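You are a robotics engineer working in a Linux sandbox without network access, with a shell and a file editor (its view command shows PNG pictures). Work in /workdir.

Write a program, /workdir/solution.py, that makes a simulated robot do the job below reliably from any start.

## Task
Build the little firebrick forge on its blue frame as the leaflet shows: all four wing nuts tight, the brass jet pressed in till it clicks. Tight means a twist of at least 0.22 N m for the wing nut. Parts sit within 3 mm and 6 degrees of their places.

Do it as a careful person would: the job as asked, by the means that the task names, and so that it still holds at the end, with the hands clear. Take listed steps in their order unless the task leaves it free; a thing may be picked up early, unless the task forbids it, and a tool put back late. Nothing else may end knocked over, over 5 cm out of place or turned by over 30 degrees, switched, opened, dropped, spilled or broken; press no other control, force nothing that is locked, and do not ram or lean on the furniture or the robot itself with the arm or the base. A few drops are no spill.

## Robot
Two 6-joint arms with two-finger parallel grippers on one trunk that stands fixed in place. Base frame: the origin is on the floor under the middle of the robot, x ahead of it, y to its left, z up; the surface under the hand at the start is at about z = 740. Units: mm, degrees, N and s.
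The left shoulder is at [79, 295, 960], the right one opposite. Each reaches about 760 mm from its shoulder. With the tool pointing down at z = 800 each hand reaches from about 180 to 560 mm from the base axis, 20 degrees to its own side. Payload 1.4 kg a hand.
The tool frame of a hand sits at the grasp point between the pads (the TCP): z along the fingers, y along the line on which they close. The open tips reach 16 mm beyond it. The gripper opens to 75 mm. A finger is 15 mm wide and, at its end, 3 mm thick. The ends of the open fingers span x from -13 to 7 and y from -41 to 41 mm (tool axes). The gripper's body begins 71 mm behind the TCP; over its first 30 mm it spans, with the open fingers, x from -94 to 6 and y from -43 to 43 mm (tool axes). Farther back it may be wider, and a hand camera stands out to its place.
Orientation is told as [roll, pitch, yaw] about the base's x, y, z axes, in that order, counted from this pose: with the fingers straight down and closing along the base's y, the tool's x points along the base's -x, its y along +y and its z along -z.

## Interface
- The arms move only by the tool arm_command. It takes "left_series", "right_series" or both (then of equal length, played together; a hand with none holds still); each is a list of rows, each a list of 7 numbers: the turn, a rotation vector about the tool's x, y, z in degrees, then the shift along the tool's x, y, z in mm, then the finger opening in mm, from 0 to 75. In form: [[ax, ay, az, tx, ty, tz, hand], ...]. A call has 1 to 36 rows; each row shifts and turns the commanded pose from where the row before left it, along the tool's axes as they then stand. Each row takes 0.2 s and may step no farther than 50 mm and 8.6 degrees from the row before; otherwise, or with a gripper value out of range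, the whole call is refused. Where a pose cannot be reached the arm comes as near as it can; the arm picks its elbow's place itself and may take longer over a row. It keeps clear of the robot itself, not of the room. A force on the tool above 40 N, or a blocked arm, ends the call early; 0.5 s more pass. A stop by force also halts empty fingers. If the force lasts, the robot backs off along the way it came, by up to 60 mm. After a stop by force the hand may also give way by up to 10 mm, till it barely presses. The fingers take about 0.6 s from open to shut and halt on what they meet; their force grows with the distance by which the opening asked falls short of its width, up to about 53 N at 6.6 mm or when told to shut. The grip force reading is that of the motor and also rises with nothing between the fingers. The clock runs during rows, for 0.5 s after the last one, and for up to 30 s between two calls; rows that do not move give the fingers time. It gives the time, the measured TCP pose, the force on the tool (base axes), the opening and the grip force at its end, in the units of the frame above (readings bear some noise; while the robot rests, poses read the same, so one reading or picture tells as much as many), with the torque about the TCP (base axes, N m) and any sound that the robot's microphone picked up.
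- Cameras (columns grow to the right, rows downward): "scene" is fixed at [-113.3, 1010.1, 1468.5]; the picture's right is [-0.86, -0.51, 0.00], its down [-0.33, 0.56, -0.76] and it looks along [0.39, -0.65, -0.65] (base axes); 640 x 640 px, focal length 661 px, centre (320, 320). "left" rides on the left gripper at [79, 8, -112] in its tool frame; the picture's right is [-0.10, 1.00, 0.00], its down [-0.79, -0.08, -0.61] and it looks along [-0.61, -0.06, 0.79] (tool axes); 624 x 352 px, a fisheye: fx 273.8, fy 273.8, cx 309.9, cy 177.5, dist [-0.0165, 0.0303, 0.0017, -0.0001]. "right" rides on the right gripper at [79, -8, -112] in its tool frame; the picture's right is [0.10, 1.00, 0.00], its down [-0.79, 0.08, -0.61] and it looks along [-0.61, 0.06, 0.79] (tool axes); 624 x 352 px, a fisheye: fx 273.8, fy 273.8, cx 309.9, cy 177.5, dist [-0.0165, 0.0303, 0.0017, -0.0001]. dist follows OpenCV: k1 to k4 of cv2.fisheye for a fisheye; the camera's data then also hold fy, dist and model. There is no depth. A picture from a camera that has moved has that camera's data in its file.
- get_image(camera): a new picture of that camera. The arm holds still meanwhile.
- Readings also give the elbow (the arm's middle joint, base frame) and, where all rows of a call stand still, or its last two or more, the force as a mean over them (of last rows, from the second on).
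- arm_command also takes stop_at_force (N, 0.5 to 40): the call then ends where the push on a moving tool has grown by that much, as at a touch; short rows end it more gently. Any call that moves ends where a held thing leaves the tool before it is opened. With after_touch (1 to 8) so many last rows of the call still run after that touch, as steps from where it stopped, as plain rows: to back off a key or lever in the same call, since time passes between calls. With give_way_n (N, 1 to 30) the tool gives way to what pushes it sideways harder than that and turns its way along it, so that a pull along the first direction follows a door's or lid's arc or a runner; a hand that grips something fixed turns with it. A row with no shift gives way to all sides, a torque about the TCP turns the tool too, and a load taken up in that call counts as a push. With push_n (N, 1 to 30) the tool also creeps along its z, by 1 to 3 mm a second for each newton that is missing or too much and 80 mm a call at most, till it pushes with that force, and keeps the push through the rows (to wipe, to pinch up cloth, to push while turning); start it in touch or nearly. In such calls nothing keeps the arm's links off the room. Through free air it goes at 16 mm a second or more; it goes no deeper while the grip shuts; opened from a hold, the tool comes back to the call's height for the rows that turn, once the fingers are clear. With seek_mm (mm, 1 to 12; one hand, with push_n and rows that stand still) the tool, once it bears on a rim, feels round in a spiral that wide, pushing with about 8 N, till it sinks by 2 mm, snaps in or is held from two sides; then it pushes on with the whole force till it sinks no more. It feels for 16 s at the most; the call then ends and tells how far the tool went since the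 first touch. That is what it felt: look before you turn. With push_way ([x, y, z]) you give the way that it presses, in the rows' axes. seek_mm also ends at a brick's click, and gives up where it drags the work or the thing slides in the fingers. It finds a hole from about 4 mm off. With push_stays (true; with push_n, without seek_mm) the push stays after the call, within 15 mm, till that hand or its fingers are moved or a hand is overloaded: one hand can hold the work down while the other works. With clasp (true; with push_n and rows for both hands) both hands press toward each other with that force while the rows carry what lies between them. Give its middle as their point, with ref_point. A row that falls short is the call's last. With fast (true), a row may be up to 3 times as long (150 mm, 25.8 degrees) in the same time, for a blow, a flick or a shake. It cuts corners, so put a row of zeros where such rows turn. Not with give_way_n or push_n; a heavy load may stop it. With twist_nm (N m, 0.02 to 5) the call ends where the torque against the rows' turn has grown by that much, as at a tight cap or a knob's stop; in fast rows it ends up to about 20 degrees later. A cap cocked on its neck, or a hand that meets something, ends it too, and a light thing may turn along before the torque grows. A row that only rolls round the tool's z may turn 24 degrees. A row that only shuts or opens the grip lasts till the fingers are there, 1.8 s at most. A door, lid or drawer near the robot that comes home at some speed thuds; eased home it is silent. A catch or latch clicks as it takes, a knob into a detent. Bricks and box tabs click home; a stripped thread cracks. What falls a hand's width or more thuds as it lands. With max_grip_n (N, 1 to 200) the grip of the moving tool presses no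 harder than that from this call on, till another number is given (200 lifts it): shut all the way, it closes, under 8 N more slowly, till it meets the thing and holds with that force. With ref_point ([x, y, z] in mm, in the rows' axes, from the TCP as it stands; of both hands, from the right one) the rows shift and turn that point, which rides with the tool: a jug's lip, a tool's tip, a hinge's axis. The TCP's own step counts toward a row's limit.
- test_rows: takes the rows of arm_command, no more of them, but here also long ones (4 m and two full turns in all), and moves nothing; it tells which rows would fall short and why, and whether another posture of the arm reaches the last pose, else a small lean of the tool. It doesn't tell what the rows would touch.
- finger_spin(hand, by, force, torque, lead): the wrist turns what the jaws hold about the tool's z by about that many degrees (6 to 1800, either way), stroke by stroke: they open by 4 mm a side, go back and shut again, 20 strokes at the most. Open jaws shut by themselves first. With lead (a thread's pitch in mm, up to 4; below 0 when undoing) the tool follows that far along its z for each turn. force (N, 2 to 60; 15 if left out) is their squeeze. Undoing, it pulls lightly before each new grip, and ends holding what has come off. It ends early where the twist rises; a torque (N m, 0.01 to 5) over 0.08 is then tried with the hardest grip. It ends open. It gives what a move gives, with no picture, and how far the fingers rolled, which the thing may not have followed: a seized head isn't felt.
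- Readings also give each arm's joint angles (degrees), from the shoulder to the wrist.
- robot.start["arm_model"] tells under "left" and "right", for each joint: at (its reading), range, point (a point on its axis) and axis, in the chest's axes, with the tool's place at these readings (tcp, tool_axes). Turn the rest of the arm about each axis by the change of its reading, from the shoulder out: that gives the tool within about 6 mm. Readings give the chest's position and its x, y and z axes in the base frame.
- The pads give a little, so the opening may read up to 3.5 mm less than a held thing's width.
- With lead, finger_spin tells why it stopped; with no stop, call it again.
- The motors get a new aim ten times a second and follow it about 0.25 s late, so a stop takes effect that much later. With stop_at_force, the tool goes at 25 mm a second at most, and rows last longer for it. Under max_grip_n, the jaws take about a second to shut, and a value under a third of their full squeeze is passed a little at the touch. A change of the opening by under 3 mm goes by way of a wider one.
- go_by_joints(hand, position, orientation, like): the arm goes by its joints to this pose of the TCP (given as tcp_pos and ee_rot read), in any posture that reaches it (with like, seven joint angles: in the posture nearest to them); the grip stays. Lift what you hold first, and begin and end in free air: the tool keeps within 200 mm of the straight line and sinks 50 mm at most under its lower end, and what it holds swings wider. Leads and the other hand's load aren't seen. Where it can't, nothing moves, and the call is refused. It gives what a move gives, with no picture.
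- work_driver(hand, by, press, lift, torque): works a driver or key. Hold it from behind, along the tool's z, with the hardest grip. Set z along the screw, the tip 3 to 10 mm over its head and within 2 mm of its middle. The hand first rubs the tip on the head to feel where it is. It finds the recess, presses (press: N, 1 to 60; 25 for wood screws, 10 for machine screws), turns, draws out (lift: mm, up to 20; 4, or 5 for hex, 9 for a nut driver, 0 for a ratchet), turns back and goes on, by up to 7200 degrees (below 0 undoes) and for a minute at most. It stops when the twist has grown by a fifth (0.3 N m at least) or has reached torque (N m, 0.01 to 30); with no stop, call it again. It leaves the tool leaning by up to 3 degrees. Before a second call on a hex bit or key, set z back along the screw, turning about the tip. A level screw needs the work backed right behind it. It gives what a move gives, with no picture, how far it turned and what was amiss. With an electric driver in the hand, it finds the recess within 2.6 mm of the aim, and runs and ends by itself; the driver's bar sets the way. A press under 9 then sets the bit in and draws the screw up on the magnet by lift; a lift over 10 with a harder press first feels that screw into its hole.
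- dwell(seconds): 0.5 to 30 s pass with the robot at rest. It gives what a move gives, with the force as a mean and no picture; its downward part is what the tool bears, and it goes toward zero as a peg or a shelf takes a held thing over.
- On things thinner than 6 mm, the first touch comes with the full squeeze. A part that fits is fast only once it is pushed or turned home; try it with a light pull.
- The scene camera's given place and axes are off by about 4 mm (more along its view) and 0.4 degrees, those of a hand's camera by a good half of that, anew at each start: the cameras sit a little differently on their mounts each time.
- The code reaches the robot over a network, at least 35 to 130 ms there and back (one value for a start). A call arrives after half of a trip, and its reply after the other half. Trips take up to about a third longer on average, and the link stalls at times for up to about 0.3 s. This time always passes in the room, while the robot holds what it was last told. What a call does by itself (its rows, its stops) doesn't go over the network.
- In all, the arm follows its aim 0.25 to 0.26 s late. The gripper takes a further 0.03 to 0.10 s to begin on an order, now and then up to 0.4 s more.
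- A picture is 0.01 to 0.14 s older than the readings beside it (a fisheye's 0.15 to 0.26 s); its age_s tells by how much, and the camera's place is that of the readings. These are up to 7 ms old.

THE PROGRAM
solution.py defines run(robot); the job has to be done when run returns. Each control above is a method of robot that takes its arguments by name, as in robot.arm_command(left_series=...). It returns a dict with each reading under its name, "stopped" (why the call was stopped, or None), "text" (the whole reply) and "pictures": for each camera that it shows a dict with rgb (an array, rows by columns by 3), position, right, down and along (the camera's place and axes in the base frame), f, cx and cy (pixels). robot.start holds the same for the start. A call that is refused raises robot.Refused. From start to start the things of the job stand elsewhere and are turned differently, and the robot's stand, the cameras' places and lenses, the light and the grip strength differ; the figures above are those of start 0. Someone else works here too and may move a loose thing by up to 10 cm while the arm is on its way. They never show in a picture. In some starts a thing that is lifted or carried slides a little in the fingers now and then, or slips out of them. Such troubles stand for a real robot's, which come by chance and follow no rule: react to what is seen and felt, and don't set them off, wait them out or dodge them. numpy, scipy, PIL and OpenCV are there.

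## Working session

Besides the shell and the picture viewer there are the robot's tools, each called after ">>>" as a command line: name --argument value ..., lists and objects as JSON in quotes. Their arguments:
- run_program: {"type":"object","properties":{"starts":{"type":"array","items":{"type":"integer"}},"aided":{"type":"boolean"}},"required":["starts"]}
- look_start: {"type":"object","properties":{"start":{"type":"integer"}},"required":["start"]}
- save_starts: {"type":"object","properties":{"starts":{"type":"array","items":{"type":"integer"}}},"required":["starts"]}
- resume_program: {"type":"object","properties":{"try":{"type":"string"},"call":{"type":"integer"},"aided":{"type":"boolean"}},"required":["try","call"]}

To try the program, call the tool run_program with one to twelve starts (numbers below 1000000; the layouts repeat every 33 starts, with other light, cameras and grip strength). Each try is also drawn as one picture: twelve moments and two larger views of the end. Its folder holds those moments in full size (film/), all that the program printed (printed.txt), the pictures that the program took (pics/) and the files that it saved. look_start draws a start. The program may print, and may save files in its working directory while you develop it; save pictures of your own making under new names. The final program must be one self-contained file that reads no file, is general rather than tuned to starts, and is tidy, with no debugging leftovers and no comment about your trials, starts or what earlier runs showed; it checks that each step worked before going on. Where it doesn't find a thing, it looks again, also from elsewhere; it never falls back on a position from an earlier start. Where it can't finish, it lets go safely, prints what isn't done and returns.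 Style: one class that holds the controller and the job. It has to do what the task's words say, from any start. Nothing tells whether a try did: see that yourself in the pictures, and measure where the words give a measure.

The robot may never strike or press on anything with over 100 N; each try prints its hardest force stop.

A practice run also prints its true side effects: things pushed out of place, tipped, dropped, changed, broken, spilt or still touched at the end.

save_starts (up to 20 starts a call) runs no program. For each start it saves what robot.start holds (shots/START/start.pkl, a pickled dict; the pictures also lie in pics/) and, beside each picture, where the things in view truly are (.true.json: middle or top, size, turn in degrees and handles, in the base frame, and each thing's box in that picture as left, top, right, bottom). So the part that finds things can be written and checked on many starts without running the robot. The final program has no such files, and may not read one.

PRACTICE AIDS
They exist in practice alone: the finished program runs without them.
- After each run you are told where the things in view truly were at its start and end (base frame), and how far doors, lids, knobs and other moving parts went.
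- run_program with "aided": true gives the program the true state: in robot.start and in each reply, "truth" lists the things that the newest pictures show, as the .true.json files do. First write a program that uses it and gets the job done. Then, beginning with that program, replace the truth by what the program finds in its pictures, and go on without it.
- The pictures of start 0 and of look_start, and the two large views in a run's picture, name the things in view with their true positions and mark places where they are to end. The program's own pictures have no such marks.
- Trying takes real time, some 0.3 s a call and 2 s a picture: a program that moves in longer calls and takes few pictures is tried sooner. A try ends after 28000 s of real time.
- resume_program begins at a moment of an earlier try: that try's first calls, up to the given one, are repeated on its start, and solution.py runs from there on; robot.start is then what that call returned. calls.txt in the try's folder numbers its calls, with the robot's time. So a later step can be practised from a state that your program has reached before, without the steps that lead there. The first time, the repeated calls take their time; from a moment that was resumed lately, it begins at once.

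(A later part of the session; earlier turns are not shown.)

```bash
cd /workdir && cat src/j_job.py
```

```text
    # ------------------------------------------------------------ the job

    def cramped(self, site):
        """The parts that would be hard to get at once the forge stands at this site."""
        return [thing for thing in self.loose()
                if abs(self.where(thing)[1, 3] - site[1, 3]) < 300
                and not self.graspable(thing, but=self.things, more=[(FORGE, site)])]

    def prepare_site(self):
        """Clears a site that both hands reach, and takes the frame there."""
        self.empty_hands()
        sweep = self.choose_site()
        room = [(SITE, pose) for pose in sweep]
        self.trace('SITE', sweep[-1][:2, 3], heading(sweep[-1]), [t.kind for t in self.touching(room, margin=9)])
        for thing in self.loose():
            if thing.kind != 'pipe' and self.top(thing) > TABLE_Z + SHAPES[thing.kind].high[2] + 5:
                self.park(thing, room[::3])
        off, spin = self.misfit(self.frame, sweep[-1])
        if norm(off) > 15 or abs(spin[2]) > 12:
            waiting = sorted({*self.touching(room, margin=9), *self.cramped(sweep[-1])},
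                             key=lambda thing: (-SHAPES[thing.kind].high[2], thing.slots[0]))
            for alone in (True, False):
                waiting = [thing for thing in waiting if not self.park(thing, room[::3], alone=alone)]
            if not self.touching(room):
                self.move_frame(sweep[-1])
            elif self.whim < 5:
                raise Setback('the site is not clear')
        for thing in self.cramped(self.where(self.frame)):
            self.park(thing)
        self.places = places(1 if self.where(self.frame)[0, 1] > 0 else -1)

    def move_frame(self, site):
        """Carries the frame to the site by two opposite studs."""
        tools, rise = self.stud_holds(site), shift(z=HOLDS['stud'].rise)
        self.checkpoint('frame')
        for arm, go in zip(self.arms, (self.reach, lambda arm, goal: self.travel({arm: goal}))):
            arm.grip = 36
            go(arm, rise @ self.where(self.frame) @ tools[arm])
            if not self.observe(arm, self.frame, NUDGE):
                self.frame.misses += 2
                raise Setback('the frame is not where it was')
        self.carry(tools, self.where(self.frame), 0)
        for arm in self.arms:
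            self.settle(arm, self.where(self.frame) @ tools[arm], 1.5, height=3, twist=3)
            arm.grip = 0
        self.play({arm: [arm.q + arm.lag] for arm in self.arms})
        self.trace('  grip', [arm.opening for arm in self.arms])
        start = self.where(self.frame)
        for goal, up, share in ((start, 14, .5), (site, 14, .5), (site, -2, .4), (site, 0, 0)):
            if min(arm.opening for arm in self.arms) < 4:
                break
            self.carry(tools, shift(7, 0, up) @ goal, share)
        holder = max(self.arms, key=lambda arm: arm.opening)
        end = holder.tool @ inverse(tools[holder])
        self.put(self.frame, shift(*end[:2, 3], TABLE_Z) @ turn('z', heading(end)), 3 * SHOVE)
        for arm in self.arms:
            arm.grip, arm.burden = 36, 0.
        self.play({arm: [arm.q] * 3 for arm in self.arms})
        self.play({arm: self.straight_rows(arm, rise @ arm.tool) for arm in self.arms})
        if not all([self.observe(arm, self.frame, NUDGE) for arm in self.arms]):
            self.frame.misses += 2
        self.trace('  frame off', *self.misfit(self.frame, site))
        if self.frame.misses > 1 or norm(self.misfit(self.frame, site)[0]) > 20:
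            raise Setback('the frame did not get to its place')

    def carry(self, tools, pose, share):
        """Moves both hands to their holds on the frame at this pose, bearing a share of it."""
        count = max(len(line(arm.tool, pose @ tools[arm], 12.)) for arm in self.arms) + 3
        for arm in self.arms:
            arm.burden = share * SHAPES['frame'].weight
        self.play({arm: self.straight_rows(arm, pose @ tools[arm], 30., count) for arm in self.arms})
        self.trace('  carry', *[(arm.tool - pose @ tools[arm])[:3, 3] for arm in self.arms], [arm.opening for arm in self.arms])

    def support(self, kind):
        """The thing that a part of this kind is built onto."""
        return self.of_kind(RESTS_ON.get(kind, 'frame'))[0]

    def target(self, place, offset=(0, 0, 0)):
        """Where the part of a place is to be set down, shifted in the frame's axes."""
        beside = [self.stray(brick)[1] for brick in self.layer(place)[-1:] if place.gap]
        pose = self.where(self.frame) @ shift(*offset) @ shift(y=place.gap + sum(beside)) @ place.pose
        if place.kind in RESTS_ON:
            below = self.support(place.kind)
            pose[:3, 3] = apply(self.where(below), SHAPES[below.kind].high * EZ) - place.depth * EZ
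        return pose

    def stray(self, part):
        """How far a built part is off its place, in the frame's axes."""
        return (inverse(self.where(self.frame)) @ self.where(part) - self.built[part].pose)[:3, 3]

    def layer(self, place):
        return [part for part in self.built if self.built[part].pose[2, 3] == place.pose[2, 3]]

    def jog(self, kind):
        """Allows for the loose parts under a burner part having been jogged."""
        while kind in RESTS_ON:
            below, kind = self.support(kind), RESTS_ON[kind]
            below.doubt = NUDGE.copy() if kind == 'bored' else WOBBLE.copy()

    def peck(self, arm, place, aim, heights, force):
        """Lowers the held part at an aim in the frame's axes, and tells how far off it ends."""
        self.jog(place.kind)
        self.sink(arm, self.where(self.frame) @ aim, heights, force)
        off, spin = self.misfit(arm.held, self.target(place))
        self.trace('  peck', heights[-1], (inverse(place.pose) @ aim)[:2, 3], '->', off, spin, self.strain(arm), 'ray', unit((self.where(arm.held) - self.views[-1].camera)[:3, 3]) @ self.target(place)[:3, :3])
        return off, spin

    def seat(self, arm, place):
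        """Lowers the held part onto its place, aiming anew for as long as it lands beside it."""
        middle = inverse(self.where(self.frame)) @ self.target(place)
        trim, yaw, half, wild = np.zeros(2), 0., SHAPES[place.kind].high[0], 0
        sight = unit((inverse(self.target(place)) @ self.camera(arm)[0])[:2, 3])
        for attempt in range(36):
            probe = bool(place.depth) * .3 * attempt ** .5 * turn('z', 137.5 * attempt)[:2, 0]
            probe += 1.5 * (probe @ sight) * sight * (half < 30)
            aim = middle @ shift(*(trim + probe)) @ turn('z', yaw)
            off, spin = self.peck(arm, place, aim, [place.depth + 6, place.depth - 3], 1.5)
            trim = np.clip(trim - .6 * (off[:2] - probe), -6, 6)
            yaw = np.clip(yaw - .6 * spin[2], -2, 2)
            if 1.5 < off[2] < place.depth - 2 and norm(off[:2]) < 4.5:
                if place.kind == 'short':
                    aim = middle @ shift(*.3 * trim) @ turn('z', yaw)
                off, spin = self.peck(arm, place, aim, [-2], 3)
            ends = np.abs(off) + half * DEG * np.abs(spin[[0, 2, 1]]) * (0, .6, 1)
            near = (norm(off[:2]) < 4.5 if place.kind in ('nut', 'jet')
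                    else all(ends[:2] < place.slack + attempt / 12))
            if self.clicked or near and ends[2] < min(.6 * place.depth or 4.5, 4.5):
                return
            wild += norm(off[:2]) > 12 or norm(spin[:2]) > 8
            if wild > 3:
                break
        raise Setback(f'the {place.kind} does not go into its place')

    def centre(self, arm, place):
        """Uses the play of a burner part in its socket to bring it over the frame's middle."""
        trim = np.zeros(2)
        for gain in (.2, .6, .6, .6, .6):
            off = (inverse(self.where(self.frame)) @ self.where(arm.held))[:2, 3]
            if norm(off) < 1:
                return
            trim = np.clip(trim - gain * off, -3, 3)
            self.peck(arm, place, shift(*trim) @ place.pose, [4, -1], 1.5)

    def click_in(self, arm, place):
        """Presses the jet in till it snaps, gripping it higher in case the fingers are in the way."""
        jet = arm.held
        for force in (5, 7, 10, 13):
            if force > 5 and not self.clicked:
                self.relax(arm)
                self.attach(jet, self.support('jet'))
                self.grip(arm, 28)
                self.glide(arm, shift(z=3) @ arm.tool)
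                self.grip(arm, 0)
                self.attach(jet, arm)
            if not self.clicked:
                self.peck(arm, place, inverse(self.where(self.frame)) @ self.target(place), [-1], force)
        if not self.clicked:
            raise Setback('the jet does not click')

    def fit(self, place):
        """Fetches the part for a place and puts it there."""
        way = course(*place.entry @ self.where(self.frame)[:3, :3].T)
        arm = self.fetch(place.kind, self.target(place), way)
        part, self.clicked = arm.held, False
        self.jog(place.kind)
        self.bring(arm, self.target(place), way)
        self.checkpoint('held ' + place.kind)
        for corner in place.entry[::-1] if len(place.entry) > 1 else ():
            self.hover(arm, self.target(place, corner), 0, 2.5, 4)
        self.seat(arm, place)
        if place.kind in ('nozzle', 'pipe'):
            self.centre(arm, place)
        if place.kind == 'jet':
            self.click_in(arm, place)
        self.release(arm, self.support(place.kind))
        self.jog(place.kind)
        for brick in self.layer(place) if place.kind in BRICKS else ():
            brick.doubt += NUDGE
        self.observe(arm)
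        off, spin = self.misfit(part, self.target(place))
        self.trace('PUT', place.kind, off, spin, part.fit and part.fit.met)
        if abs(off[2]) > 4.5 or norm(spin[:2]) > 8:
            raise Setback(f'the {place.kind} did not stay in its place')
        self.level(part, self.target(place)[2, 3])
        if place.kind == 'bar':
            self.put(part, place.pose, spread(.5, .1, .1, .4), self.frame)
            for brick in self.of_kind(*BRICKS):
                brick.freedom = np.maximum([brick.kind == 'bored', brick.kind == 'short', 0, 0, 0, 0], .1)
        self.built[part] = place

    def push(self, brick, axis):
        """Pushes a brick home along an axis of the frame with the back of a finger, if it can."""
        hold, wall = HOLDS['push'], brick.kind == 'long'
        half, top = SHAPES[brick.kind].high[[axis - wall, 2]]
        sign, length = -np.sign(self.stray(brick)[axis]), abs(self.stray(brick)[axis])
        inward = sign * self.where(self.frame)[:3, axis]
        row = sorted(self.layer(self.built[brick]), key=lambda other: sign * other.pose[1, 3])
        row = row[row.index(brick):] if axis and not wall else [brick]
        way = course(-(length + 7) * inward, -(length + 7) * inward + hold.rise * EZ)
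        end = (shift(*(length - half - 5) * inward + top * EZ) @ self.where(self.frame)
               @ shift(*brick.pose[:3, 3]) @ turn('z', 90 - 90 * axis) @ hold.headings)
        wanted = np.abs(apply(hold.poses, FINGERTIP[None])[:, 0, 0]) < (14 if wall else 34)
        plans = []
        for arm in self.arms:
            merit, tools = self.options(arm, hold, end, way, 0, row, wanted)
            merit += 2 * hold.merits - norm((arm.tool - end[0])[:3, 3]) / 100
            plans.append((merit.max(), arm, tools[merit.argmax()]))
        merit, arm, tool = max(plans, key=lambda plan: plan[0])
        self.trace('PUSH', brick.kind, axis, sign * length, arm.hand, merit, 'tilt %.0f' % (180 - lean(tool)), self.posture(arm, tool)[0])
        if merit == -np.inf:
            return False
        start, arm.grip = shift(*-(length + 7) * inward) @ tool, 0
        self.reach(arm, way[-1] @ tool)
        self.observe(arm)
        self.glide(arm, start)
        self.settle(arm, start, 2, height=1.5, twist=1)
        self.shove(arm, row, half, axis, sign, shift(*5 * inward) @ start)
        self.glide(arm, shift(*-7 * inward) @ arm.tool, 6.)
        self.lift(arm, hold.rise)
        self.observe(arm, brick, NUDGE)
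        self.trace('  row', *[self.stray(brick)[:2] for brick in row])
        return True

    def shove(self, arm, row, half, axis, sign, goal):
        """Edges the finger on, in steps that shrink as the row's first brick nears its place."""
        axes = self.where(self.frame)[:3, :3]
        inward, height, force = sign * axes[:, axis], goal[2, 3], 0.
        here, there = self.posture(arm, np.array([goal, shift(*10 * inward) @ goal]))[0]
        lead = .9 * np.clip(there - here, -FRICTION, FRICTION)
        for _ in range(18):
            order = (self.order(arm, self.posture(arm, goal)[0]) + lead
                     + self.thrust(arm, goal[:3, 3], force * inward))
            self.play({arm: np.linspace(arm.q + arm.lag, order, 4)[1:]})
            front = sign * apply(inverse(self.where(self.frame)), arm.tool[:3, 3])[axis] + 4.3
            moving = 0
            for brick in row:
                driven = front + half - sign * brick.pose[axis, 3]
                brick.pose = shift(*sign * max(driven, 0) * np.eye(3)[axis]) @ brick.pose
                brick.doubt += NUDGE * (driven > -4)
                moving += driven > -2 and sign * self.stray(brick)[axis] < -3
                front = sign * brick.pose[axis, 3] + half - .5
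            self.observe(arm)
            miss = -self.stray(row[0])
            self.trace('  pushed', (arm.tool - goal)[:3, 3] @ axes, '%.1f' % (arm.tool[2, 3] - height), *[self.stray(brick)[:2] for brick in row], wrap(heading(row[0].pose), 180))
            if sign * miss[axis] < .6 or norm((goal - arm.tool)[:3, 3]) > 20:
                return
            step = np.r_[np.clip(.4 * miss[:2], -.8, .8), .5 * (height - arm.tool[2, 3])]
            step[axis] = sign * np.clip(.6 * sign * miss[axis] - 1.5 * (not force), .8 * bool(force), 4.5)
            goal, force = shift(*axes @ step) @ goal, max(moving, force, 1)

    def tidy(self, last):
        """Pushes the bricks of a layer home, and takes the last one up again if it is still off."""
        place = self.built[last]
        axes = {'flat': (1,) if place.depth else (0, 1), 'bored': (0, 1), 'long': (1,), 'short': ()}
        for limit in np.arange(1.4, 2.3, .15) + .4 * (last.kind == 'long'):
            faults = sorted(((abs(self.stray(brick)[axis]), brick, axis) for axis in axes[last.kind]
                             for brick in self.layer(place)), key=lambda fault: -fault[0])
            if not any(self.push(brick, axis) for size, brick, axis in faults if size > limit):
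                break
        off = self.stray(last)[:2] * (1.4 if last.kind == 'long' else 1, 1)
        if norm(off) > min(2.3 + self.whim / 5, 2.8) and self.graspable(last):
            self.built.pop(last)
            raise Setback(f'the {last.kind} brick has to be set again')

    def wing_stroke(self, nut):
        """The hand that turns a nut best, and its poses through a stroke, in the frame's axes."""
        hold, plans = HOLDS['wings'], []
        tools = (shift(*self.built[nut].pose[:2, 3], BAR_TOP) @ hold.headings)[:, None] @ hold.poses
        poses = self.where(self.frame) @ tools.reshape(-1, 4, 4)
        for arm in self.arms:
            low, high = (self.merits(arm, poses, way, hold.width, self.obstacles(arm, [nut], False),
                                     leeway=3).reshape(len(tools), -1)
                         for way in (course(4 * EZ), hold.way))
            for count in (25, 23, 21, 19, 17):
                spans = (np.arange(len(tools))[:, None] - np.arange(count)) % len(tools)
                merit = low[spans].min(1) + .1 * high[spans[:, count // 2]] + 3 * hold.merits + count
                first, tilt = np.unravel_index(merit.argmax(), merit.shape)
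                plans.append((merit.max(), arm, tools[spans[first], tilt]))
        merit, arm, stroke = max(plans, key=lambda plan: plan[0])
        self.trace('TURN', arm.hand, merit, len(stroke), 'tilt %.0f' % (180 - lean(stroke[0])), *self.posture(arm, self.where(self.frame) @ stroke[[0, -1]])[0])
        if merit == -np.inf:
            raise Setback('no room to turn the nut')
        return arm, stroke

    def swing(self, arm, stroke, last, force=0., **options):
        """Turns the hand on to a pose of a stroke, pressing down on the way. Tells where it got."""
        poses = self.where(self.frame) @ stroke
        first = (poses[:, :3, 1] @ arm.tool[:3, 1]).argmax()
        steps = np.r_[first, np.linspace(first, last, abs(last - first) + 1).round()].astype(int)
        path, tip = self.posture(arm, poses[steps])[0], apply(poses[0], FINGERTIP)
        orders = [self.order(arm, q) + joint_torques(arm.base, q, tip, -push * EZ) / STIFFNESS
                  for q, push in zip(path, np.minimum(np.abs(last - steps), force))]
        orders += .8 * np.clip(3 * np.gradient(path, axis=0), -FRICTION, FRICTION)
        if self.play({arm: eased(orders, 50, swing=24 if 'fast' in options else 8.2)}, **options):
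            return last
        return min((poses[:, :3, 1] @ arm.tool[:3, 1]).argmax(), last - 1)

    def twist(self, arm):
        """The tightening torque about the upright, told by how far the last joint gives."""
        return self.strain(arm)[5] * STIFFNESS[5] / arm.tool[2, 2]

    def turn_nut(self, arm, nut, stroke, steps, torque):
        """Turns a nut on its thread by so many steps of a stroke. Tells whether it took the torque.

        The closing fingers turn a free nut their way; any other is gripped just ahead of its wings.
        """
        end, free, misses, start = len(stroke) - 1, False, 0, heading(stroke[0] @ DOWN)
        step = wrap(heading(stroke[1] @ DOWN) - start)
        for _ in range(34):
            high, twist = nut.pose[2, 3] > BAR_TOP + 5.5 and step < 0, 0.
            first = round((heading(nut.pose) - start) / step + 1.5) % 24
            first = at = 0 if free or first > end - 2 else first
            self.swing(arm, stroke, first, fast=True)
            self.check_command(arm)
            self.grip(arm, 0, max_grip_n=20)
            if arm.opening > 11:
                at = self.swing(arm, stroke, min(first + steps, end), 3 * high,
                                twist_nm=.2 if step < 0 else 2, max_grip_n=20 if free else 200)
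                twist = self.twist(arm)
                self.trace('  stroke', first, at, arm.opening, self.strain(arm), twist, apply(inverse(self.where(self.frame) @ stroke[at]) @ arm.tool, FINGERTIP) - FINGERTIP)
            while at < min(first + steps, end) and arm.opening > 11:
                at = self.swing(arm, stroke, at + 1, max_grip_n=200)
                twist = self.twist(arm)
                self.trace('  tighten', at, arm.opening, self.strain(arm), twist, self.reply[arm.hand + '_torque'][2])
                if not TIGHT / 2 < twist < torque:
                    break
            held = arm.opening > 11
            free = held and at == end and twist < TIGHT / 2
            steps -= (at - first) * (held and not high)
            if not free:
                self.relax(arm)
            self.grip(arm, HOLDS['wings'].width, max_grip_n=200)
            seen = (high or not free or steps <= 0) and self.sight_nut(arm, nut)
            misses = 0 if held else misses + (not seen)
            if misses > 3:
                self.built.pop(nut).done = False
                self.lose(nut)
                raise Setback('the nut is not on its stud')
            if held and twist >= torque or steps <= 0:
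                return held and twist >= torque
        raise Setback('the nut does not get tight')

    def screw_down(self, nut, steps, torque):
        """Runs a wing nut down its stud; one that seats with less than full torque is eased off."""
        hold, (arm, stroke) = HOLDS['wings'], self.wing_stroke(nut)
        middle = len(stroke) // 2
        self.checkpoint('screw')
        arm.grip = hold.width
        self.reach(arm, shift(z=hold.rise) @ self.where(self.frame) @ stroke[middle])
        self.observe(arm)
        self.glide(arm, self.where(self.frame) @ stroke[middle])
        self.sight_nut(arm, nut)
        stuck = self.turn_nut(arm, nut, stroke, steps, torque)
        jammed = stuck and nut.pose[2, 3] > BAR_TOP + 3
        if jammed or stuck and torque < TIGHT:
            self.turn_nut(arm, nut, stroke[::-1], 18, TIGHT)
        self.swing(arm, stroke, middle)
        self.lift(arm, hold.rise)
        if jammed:
            raise Setback('the nut jams on its way down')

    def sight_nut(self, arm, nut):
        """Sees how far down its stud a nut has got, and how its wings stand. Gives the fit."""
        self.things.remove(nut)
        self.observe(arm)
        self.things.append(nut)
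        poses = (shift(*self.built[nut].pose[:2, 3], BAR_TOP + np.array([[0], [3], [6]]))
                 @ turn('z', np.arange(0, 180, 22.5))).reshape(-1, 4, 4)
        self.put(nut, poses[0], PICTURE_NOISE, self.frame)
        fit = self.best_fit(self.views[-1], nut, poses, spread(.4, 1, .5, 10), .55, self.remember())
        self.trace('  nut', nut.pose[:3, 3], fit and fit.met)
        return fit

    def build(self, place):
        if place not in self.built.values():
            self.fit(place)
        part = next(part for part in self.built if self.built[part] is place)
        if place.kind in BRICKS and place not in self.places[:2]:
            self.tidy(part)
        while place.turns:
            which, steps, torque = place.turns[0]
            self.screw_down(self.layer(place)[which], steps, torque)
            place.turns = place.turns[1:]
        place.done = True
        self.trace('DONE', place.kind, self.stray(part))

    def lose(self, thing):
        """Gives up what is known of a thing's place, so that it will be searched for."""
        self.hints.setdefault(thing.kind, []).append(apply(self.where(thing), SHAPES[thing.kind].centre))
        self.things.remove(thing)

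    def find_lost(self):
        """Looks after the things that were missed in the pictures, and searches for those gone."""
        for thing in list(self.things):
            if thing.misses > 1 and thing not in self.built and thing.kind != 'leaflet':
                self.trace('LOST', thing.kind, thing.misses, self.where(thing)[:3, 3])
                if self.look_over(thing) or thing is self.frame and self.built:
                    thing.misses = 0
                else:
                    self.lose(thing)
        for kind in SHAPES:
            if kind != 'rest':
                self.search(kind)
        self.frame = self.of_kind('frame')[0]

    def back_off(self):
        """Takes both hands into free air after a setback."""
        for arm in self.arms:
            arm.burden, arm.aim = 0., forward(arm.base, arm.q)
            self.anchor(arm)
            if not arm.held:
                self.grip(arm, arm.opening + 10 * (arm.grip < arm.opening - 1.3), max_grip_n=200)
            load = arm.held and (SHAPES[arm.held.kind], arm.held.pose)
            if self.clearance(arm, arm.tool[None], arm.opening, self.obstacles(arm), load)[0] < 12:
                self.lift(arm, 35)
            try:
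                self.check_grip(arm)
            except Setback:
                pass
            self.observe(arm, arm.held, SLIP)

    def next_step(self):
        """The name of the first step that is still to do, and the step; or None."""
        if not self.surveyed:
            return 'finding the parts', self.survey
        if not self.places:
            return 'setting the frame up', self.prepare_site
        for number, place in enumerate(self.places, 1):
            if not place.done:
                return f'part {number}, {place.kind}', lambda: self.build(place)
        if not self.reviewed:
            return 'the last check', self.review
        return None

    def review(self):
        """Looks the forge over, and pushes the loose brick under the burner home if need be."""
        bored = self.support('nozzle')
        for side in (1, -1):
            self.jog('jet')
            self.look_at(apply(self.where(bored), np.array([50. * side, 0, 34])), 20)
        for limit in (1.4, 1.8, 2.2):
            if abs(self.stray(bored)[0]) > limit:
                self.push(bored, 0)
        self.reviewed = True

    def work(self):
        """Does one step after another, each up to eight times."""
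        setbacks = {}
        while self.next_step():
            name, step = self.next_step()
            self.checkpoint(name)
            self.whim = setbacks.get(name, 0)
            try:
                if self.whim and self.whim % 2 == 0:
                    self.empty_hands()
                if self.surveyed:
                    self.find_lost()
                step()
            except (Setback, self.robot.Refused) as trouble:
                print(f'{name}: {trouble}')
                self.trace('SETBACK', name, trouble)
                setbacks[name] = self.whim + 1
                self.back_off()
                if setbacks[name] == 8:
                    return

    def finish(self):
        """Puts down what is held, takes the hands clear and tells what is not done."""
        for action, arm in itertools.product((self.put_aside, self.let_down, self.go_home), self.arms):
            try:
                if arm.held or action == self.go_home:
                    action(arm)
            except (Setback, self.robot.Refused) as trouble:
                print(f'clearing the {arm.hand} hand: {trouble}')
        for part in self.built:
            self.trace('END', part.kind, self.stray(part), lean(self.where(part)), part.misses)
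            off = norm(self.stray(part)[:2])
            if off > 3.5:
                print(f'Not done: a {part.kind} seems to sit {off:.0f} mm off its place.')
        print(f'Not done: {self.next_step()[0]}, and all after it.' if self.next_step()
              else 'All parts are in.')
```

```bash
cd /workdir && cat src/i_handle.py
```

```text
    # ------------------------------------------------------------ picking up and putting down

    def check_grip(self, arm):
        thing = arm.held
        if thing and arm.opening < thing.hold.least:
            arm.held = None
            self.attach(thing, None)
            self.lose(thing)
            raise Setback(f'the {thing.kind} is not in the hand')

    def check_place(self, arm, thing, pose):
        """Makes sure that a thing is at about this pose, unless the robot's trunk hides it."""
        seen = self.observe(arm, thing)
        in_view = pose[0, 3] > 240 or not self.whim and thing.fit and thing.fit.count > 40
        if in_view and not seen or norm((self.where(thing) - pose)[:3, 3]) > 10:
            thing.misses += 2
            if not seen:
                self.distrust(thing)
            raise Setback(f'the {thing.kind} is not where it was')

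    def pick(self, arm, thing, tool, opening):
        """Takes a thing, with the hand at the tool pose, and lifts it."""
        hold = thing.hold = self.hold_for(thing)
        grasp = inverse(self.where(thing)) @ tool
        self.trace('PICK', thing.kind, arm.hand, tool[:3, 3], 'tilt %.0f' % (180 - lean(tool)), apply(grasp, FINGERTIP), self.posture(arm, tool)[0])
        arm.grip = min(opening, 75)
        self.reach(arm, shift(*hold.rise * self.upward(thing)) @ tool)
        self.check_place(arm, thing, tool @ inverse(grasp))
        above = shift(*(hold.rise - 4) * self.upward(thing))
        self.settle(arm, above @ self.where(thing) @ grasp, 2.5, height=6, twist=3)
        self.glide(arm, shift(z=1) @ self.where(thing) @ grasp)
        if SHAPES[thing.kind].radius < 50 or thing.kind == 'bar':
            self.observe(arm, thing, NUDGE)
        if self.settle(arm, self.where(thing) @ grasp, 1 + SHAPES[thing.kind].radius / 50) > 7:
            self.distrust(thing)
            raise Setback(f'the hand does not get down to the {thing.kind}')
        if SHAPES[thing.kind].radius < 46:
            self.grip(arm, 0, max_grip_n=10)
        self.grip(arm, 0, max_grip_n=200)
        self.trace('  grip', arm.opening)
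        if arm.opening > (40 if opening == HOLDS['nut'].wide else hold.most):
            self.distrust(thing)
            raise Setback(f'the fingers have caught the {thing.kind} badly')
        self.attach(thing, arm)
        arm.held = thing
        self.check_grip(arm)
        self.square_up(thing, arm.opening)
        self.lift(arm, hold.rise)
        self.inspect(arm, SLIP / 4)

    def distrust(self, thing):
        """Doubts the place of a thing that a hand has fumbled; if that goes on, gives it up."""
        thing.doubt += SHOVE
        if self.whim and norm((self.where(thing) - self.where(self.frame))[:2, 3]) > 110:
            self.lose(thing)

    def square_up(self, thing, opening):
        """Allows for the closing fingers having centred a thing and turned it their way."""
        pose, pad = thing.pose, shift(*FINGERTIP)
        spin = np.cross(pose[:3, 2], pose[:3, 2] * (1, 0, 1))
        if thing.kind == 'nut':
            slant = wrap(np.degrees(np.arctan2(pose[1, 0], pose[1, 1])), 180)
            most = 2.4 * max(opening, 9) - 20 if opening < 34 else 90
            pose = pose @ turn('z', np.clip(slant, -most, most) - slant)
        elif SHAPES[thing.kind].period:
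            across = pose[:3, np.abs(pose[1, :3]).argmax()]
            spin = np.arcsin(np.cross(across, EY)) * np.sign(across[1])
        pose = pad @ motion(np.r_[0, 0, 0, spin]) @ inverse(pad) @ pose
        thing.pose = shift(y=-apply(pose, SHAPES[thing.kind].centre)[1]) @ pose

    def inspect(self, arm, doubt=SLIP / 16):
        """Checks that the hand still holds its thing, and sees how."""
        self.check_grip(arm)
        before = arm.held.pose  # dev
        self.observe(arm, arm.held, doubt)
        self.trace('  inhand', step_between(before, arm.held.pose) / (1, 1, 1, DEG, DEG, DEG))

    def aligned(self, thing, target):
        """The target pose, turned as the thing's symmetry allows to be nearest to the thing."""
        yaw = heading(inverse(target) @ self.where(thing))
        if thing.kind == 'nut' or not SHAPES[thing.kind].period:
            return target @ turn('z', yaw)
        return target @ turn('z', yaw - wrap(yaw, 180))

    def misfit(self, thing, target):
        """How far a thing is off the target, in mm and degrees, in the target's axes."""
        goal = self.aligned(thing, target)
        step = step_between(goal, self.where(thing)).reshape(2, 3) @ (inverse(target) @ goal)[:3, :3].T
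        return step[0], step[1] / DEG

    def tool_for(self, arm, target, up=0.):
        return shift(z=up) @ self.aligned(arm.held, target) @ inverse(arm.held.pose)

    def landing(self, arm, target, way):
        """The best tool pose to put the held thing at the target by this way, or None."""
        tools = alike(arm.held.kind, target) @ inverse(arm.held.pose)
        merit = self.merits(arm, tools, way, arm.opening + 4,
                            self.obstacles(arm, partner=False), -1.5, -1)
        return tools[merit.argmax()] if merit.max() > -np.inf else None

    def bring(self, arm, target, way):
        """Carries the held thing to the top of a way that leads down to the target."""
        tool = self.landing(arm, target, way)
        if tool is None:
            raise Setback(f'the {arm.held.kind} sits badly in the hand')
        self.trace('BRING', target[:3, 3], self.posture(arm, tool)[0])
        self.reach(arm, way[-1] @ tool)
        self.inspect(arm, SLIP / 4)

    def hover(self, arm, target, up, within, height=1.3):
        """Holds the thing that far above the target."""
        goal, form = self.tool_for(arm, target, up), SHAPES[arm.held.kind]
        if norm(step_between(arm.tool, goal) * (1, 1, 1, 100, 100, 100)) > 7:
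            self.glide(arm, goal)
        self.settle(arm, goal, within, arm.held.pose[:3, 3], height, within / form.high[0] / DEG)

    def sink(self, arm, target, heights, force):
        """Takes the thing to these heights above the target in turn, and presses it down."""
        poses = [arm.tool] + [self.tool_for(arm, target, up) for up in heights]
        rows = [row for start, goal in zip(poses, poses[1:])
                for row in self.straight_rows(arm, goal, 9., start=start)]
        press = self.thrust(arm, self.where(arm.held)[:3, 3], -force * EZ)
        self.play({arm: [*rows, rows[-1] + press / 2, rows[-1] + press]})
        self.inspect(arm)

    def release(self, arm, parent=None):
        """Lets the held thing go where it stands and draws the hand clear of it."""
        thing, hold, obstacles = arm.held, HOLDS[arm.held.kind], self.obstacles(arm)
        room = {slack: self.clearance(arm, hold.way @ arm.tool, arm.opening + slack, obstacles,
                                      far=4.).min() for slack in (4.5, 8, 12, 16)}
        slack = max(slack for slack in room if room[slack] > room[4.5] - .5)
        if slack < 8 or thing.kind not in BRICKS:
            self.relax(arm)
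        self.attach(thing, parent)
        arm.held = None
        self.grip(arm, arm.opening + slack)
        if abs(arm.tool[2, 1]) > .5:
            self.lift(arm, 30, 6., -arm.tool[:3, 2])
        self.lift(arm, hold.rise, 10.)
        thing.doubt = spread(1.5, 1, 1.5, 1.5)
        self.trace('  released', arm.opening)

    def set_down(self, arm, spot):
        thing = arm.held
        self.bring(arm, spot, course(25 * EZ))
        self.hover(arm, spot, 4, 3, 2.5)
        self.sink(arm, spot, [-1.5], 1.5)
        self.release(arm)
        self.observe(arm)
        self.level(thing, TABLE_Z)
        if lean(spot) > 1 or thing.fit and thing.fit.met < .6:
            self.lose(thing)
            self.search(thing.kind)

    def put_aside(self, arm, *chosen, reserved=()):
        """Sets the held thing down at the chosen spot, or else at a free one, upright if it can."""
        thing = arm.held
        hanging = [resting(thing.kind, turn('y', -tilt) @ DOWN @ thing.pose) for tilt in (15, 45)]
        free = (self.free_spots(thing, stance, [arm], reserved)
                for stance in (np.eye(4), *hanging, shift(z=12) @ hanging[0]))
        for spot in itertools.chain(chosen, *(itertools.islice(spots, 150) for spots in free)):
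            if self.landing(arm, spot, course(25 * EZ)) is not None:
                return self.set_down(arm, spot)
        raise Setback(f'no room to put the {thing.kind} down')

    def let_down(self, arm):
        """Lowers the held thing onto whatever is under it, and lets it go."""
        poses, load = shift(z=-np.arange(0, 400, 3)) @ arm.tool, (SHAPES[arm.held.kind], arm.held.pose)
        room = self.clearance(arm, poses, arm.opening, self.obstacles(arm), load)
        self.glide(arm, poses[((room < 0) | (self.posture(arm, poses)[1] < 0))[1:].argmax()])
        self.release(arm)

    def empty_hands(self):
        for arm in self.arms:
            if arm.held:
                self.put_aside(arm)

    def level(self, thing, z):
        """Takes in that a thing stands flat at this height, unless it is seen not to."""
        pose = self.where(thing)
        if lean(pose) < 6 and abs(pose[2, 3] - z) < 4.5:
            step = step_between(pose, shift(*pose[:2, 3], z) @ turn('z', heading(pose)))
            information = np.diag([0, 0, 25, 1e6, 1e6, 0])
            self.unsettle(thing, spread(.1 + abs(step[2]), 3, 3, lean(pose) / 2))
            self.learn(self.gain(thing), information, information @ step)
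            self.sight(self.views[-1], thing)

    def rake(self, thing, stroke):
        """Pushes a part along by that stroke with the shut fingers. Tells whether it could."""
        form, pose, ahead = SHAPES[thing.kind], self.where(thing), unit(stroke)
        points, across, plans = apply(pose, form.hull), np.cross(EZ, ahead), []
        side, cant, yaw, tilt = np.mgrid[-.18:.19:.09, -40:42:4, 0:360:45, -48:49:12].reshape(4, -1)
        middle = apply(pose, form.centre) + (3.5 - np.ptp(points[:, 2]) / 4) * EZ
        tips = (middle + np.outer(side * np.ptp(points @ across), across)
                - np.arange(form.radius + 14, 0, -1)[:, None, None] * ahead)
        tips = tips[(distance(form.solids, apply(inverse(pose), tips)) < 12).argmax(0), range(len(side))]
        starts, ends = (shift(*(tips + part * stroke).T) @ turn('z', np.arctan2(*ahead[1::-1]) / DEG)
                        @ turn('y', cant * (1 - .4 * part)) @ turn('x', tilt) @ turn('z', yaw)
                        @ DOWN @ shift(*-FINGERTIP) for part in (0, 1))
        up = (points[:, 2].max() - middle[2] + 12) * EZ
        way = course(up, up + 24 * (ahead + EZ))
        for arm in self.arms:
            others = self.obstacles(arm, [thing], False)
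            merit = (self.merits(arm, starts, way, 0, [*others, (form, pose)]) - np.abs(cant) / 8
                     + self.merits(arm, ends, course(up), 0, others) - 25 * np.abs(side))
            plans.append((merit.max(), arm, starts[merit.argmax()], ends[merit.argmax()]))
        merit, arm, tool, end = max(plans, key=lambda plan: plan[0])
        self.trace('RAKE', thing.kind, pose[:2, 3], stroke, arm.hand, merit, 'tilt %.0f' % (180 - lean(tool)), self.posture(arm, tool)[0])
        if merit == -np.inf:
            return False
        arm.grip = 0
        self.reach(arm, way[-1] @ tool)
        self.check_place(arm, thing, pose)
        self.glide(arm, shift(*up) @ tool)
        self.glide(arm, tool)
        self.settle(arm, tool, 3)
        rows = self.straight_rows(arm, end, 7.)
        push = self.thrust(arm, apply(tool, FINGERTIP), form.weight * (.8 * ahead - .4 * EZ))
        self.play({arm: rows + push})
        drawn = max((apply(arm.tool, FINGERTIP) - apply(tool, FINGERTIP)) @ ahead - 6, 0)
        self.put(thing, shift(*drawn * ahead) @ pose, 2 * SHOVE)
        self.lift(arm, 30)
        self.trace('  raked', drawn)
        self.check_place(arm, thing, self.where(thing))
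        self.trace('  now', self.where(thing)[:2, 3])
        return True

    def draw_off_trunk(self, bar, reserved):
        """Rakes a bar that lies close along the trunk away from it."""
        pose = self.where(bar)
        room = [(SHAPES['bar'], shift(x - pose[0, 3]) @ pose) for x in (224, 244, 264)]
        for other in self.touching(room, bar):
            if self.where(other)[0, 3] > pose[0, 3]:
                self.park(other, [*room, *reserved], alone=True)
        self.rake(bar, (244 - pose[0, 3]) * EX)

    def dislodge(self, thing):
        """Rakes a part that has fallen where it cannot be gripped into the open, if it can."""
        self.attach(thing, None)
        form, pose, frame = SHAPES[thing.kind], thing.pose, self.where(self.frame)
        bay = np.array([400, 280 * np.sign(pose[1, 3] - frame[1, 3])])
        strokes = [length * (frame @ turn('z', yaw))[:3, 0] * (1, 1, 0)
                   for length in (45, 85, 130) for yaw in np.arange(0, 360, 22.5)]
        others = self.obstacles(self.arms[0], [thing], False)[2:]
        for stroke in sorted(strokes, key=lambda s: 1.2 * norm(s) + norm(pose[:2, 3] + s[:2] - bay)):
            path = shift(*np.outer(stroke, np.linspace(0, 1, 7))) @ pose
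            room = np.min([gaps(form, path, *other, 3.) for other in others], 0)
            thing.pose = path[-1]
            free = (room.min() > min(room[0], 0) - 3 and self.table_margin(path[-1, :3, 3]) > 40
                    and self.graspable(thing))
            thing.pose = pose
            if free and self.rake(thing, stroke):
                return True
        return False

    def park(self, thing, reserved=(), wanted=None, alone=False):
        """Moves a thing to a free spot, if it can; wanted tells each arm's holds to be allowed.

        A fallen thing is turned toward upright on the way. Unless it is to be moved alone, what
        keeps the hands off it is moved first.
        """
        if self.by_the_trunk(thing):
            self.draw_off_trunk(thing, reserved)
        hold, usual = self.hold_for(thing), HOLDS[thing.kind]
        wanted = wanted or dict.fromkeys(self.arms, (usual.merits > -2) | (hold is not usual))
        forge = [(FORGE, pose) for form, pose in reserved if form is SITE][-1:]
        searches = [(self.pickups, hold.width + 14), (self.askew, hold.wide)][:1 + (hold is usual)]
        for stance, (search, opening) in itertools.product(hold.goals, searches):
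            found = {arm: search(arm, thing) for arm in self.arms}
            for arm in sorted(self.arms, key=lambda arm: -(found[arm][0] + hold.merits).max()):
                merit, tools = found[arm]
                merit[merit < (-30 if alone else -999)] = -np.inf
                taker = arm if wanted[arm].any() else self.other(arm)
                for spot in itertools.islice(self.free_spots(thing, stance, {arm, taker}, reserved),
                                             (24 if hold is usual else 60) * int(merit.max() > -np.inf)):
                    total = merit + hold.merits + self.options(
                        arm, hold, spot @ hold.headings, hold.way, 14 if hold is usual else 6,
                        [thing], merit > -np.inf)[0]
                    if total.max() == -np.inf:
                        continue
                    after = spot if thing.kind == 'jet' else spot @ inverse(stance)
                    if (self.rightable(arm, thing, spot) if stance is hold.goals[-1] is not hold.goals[0]
                            else self.options(taker, usual, after @ usual.headings, usual.way, 20,
                                              [thing], wanted[taker], forge)[0].max() > -np.inf):
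                        self.trace('PARK', thing.kind, spot[:2, 3], total.max(), lean(self.where(thing)), '->', lean(spot))
                        self.pick(arm, thing, tools[total.argmax()], opening)
                        self.put_aside(arm, spot, reserved=reserved)
                        return True
        return not alone and self.free_up(thing, reserved) and self.park(thing, reserved, wanted, True)

    def free_up(self, thing, reserved):
        """Parks what is in the way of the best hold on a thing. Tells whether anything was moved."""
        hold, movable = self.hold_for(thing), set(self.loose()) - set(self.of_kind('pipe'))
        plans = [((merit + hold.merits).max(), arm, tools[(merit + hold.merits).argmax()])
                 for arm in self.arms for merit, tools in (self.pickups(arm, thing, but=movable),
                                                           self.askew(arm, thing, movable))]
        merit, arm, tool = max(plans, key=lambda plan: plan[0])
        return merit > -np.inf and self.clear(hold.way @ tool, hold.wide, thing, reserved)

    def clear(self, tools, opening, but, reserved=()):
        """Parks what a hand would touch at these poses. Tells whether anything was moved."""
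        room = [body for tool in tools
                for body in [*self.hand_bodies(tool, opening), (CAMERA_ARM, tool)]]
        return any([self.park(other, [*room, *reserved], alone=True)
                    for other in self.touching(room, but) if other.kind != 'pipe'])

    def loose(self, *kinds):
        """The parts, of these kinds or of all, that are not built in."""
        return [thing for thing in self.of_kind(*kinds or HOLDS) if thing not in self.built]

    def plan_fetch(self, kind, target, way, but=()):
        """The best merit, arm, part and tool pose for a place, and the holds that suit the place."""
        hold, plans, wanted = HOLDS[kind], [(-np.inf, None, None, None)], {}
        astray = [part for part in self.loose(kind) if norm((self.where(part) - target)[:3, 3]) < 40]
        for arm in self.arms:
            there = hold.merits + self.options(arm, hold, alike(kind, target), way, 4,
                                               [*but, *astray])[0]
            if kind == 'nut' and self.whim < 2:     # seen from the side, its distance is in doubt
                there[hold.tilts > 40] = -np.inf
            wanted[arm] = there > -np.inf
            for thing in astray or self.loose(kind):
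                if self.hold_for(thing) is hold or kind == 'jet':
                    merit, tools = self.pickups(arm, thing, wanted[arm], but, hold=hold)
                    merit += there + self.whim * self.dice.normal(size=len(merit))
                    plans.append((merit.max(), arm, thing, tools[merit.argmax()]))
        return *max(plans, key=lambda plan: plan[0]), wanted

    def make_way(self, kind, target, way, wanted):
        """Moves a part that cannot be fetched as it lies, or else what hinders the hand at its place."""
        parts = sorted(self.loose(kind), key=lambda thing: self.where(thing)[0, 3])
        if np.any([*wanted.values()]) and any(self.park(part, wanted=wanted) for part in parts):
            return True
        hold = HOLDS[kind]
        merit, _, part, tool, _ = self.plan_fetch(kind, target, way, self.loose())
        if merit > -np.inf:
            there = way[:, None] @ alike(kind, target) @ inverse(self.where(part)) @ tool
            if self.clear([*hold.way @ tool, *there.reshape(-1, 4, 4)], hold.width + 14, part):
                return True
        return any(self.dislodge(part) for part in parts)

    def fetch(self, kind, target, way):
        """Gets a loose part of this kind into a hand that can put it at the target."""
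        for arm in self.arms:
            if arm.held and arm.held.kind == kind:
                return arm
        self.empty_hands()
        room = [(SHAPES[kind], pose) for pose in way @ target]
        for other in self.touching(room, margin=12):
            if other.kind not in (kind, 'pipe') and self.top(other) > target[2, 3]:
                self.park(other, room)
        for _ in range(7):
            merit, arm, thing, tool, wanted = self.plan_fetch(kind, target, way)
            self.trace('FETCH', kind, merit, [int(wanted[arm].sum()) for arm in self.arms])
            if merit > -np.inf:
                self.pick(arm, thing, tool, HOLDS[kind].width + 14)
                return arm
            if not self.make_way(kind, target, way, wanted):
                break
        raise Setback(f'no way to bring a {kind} to its place')
```

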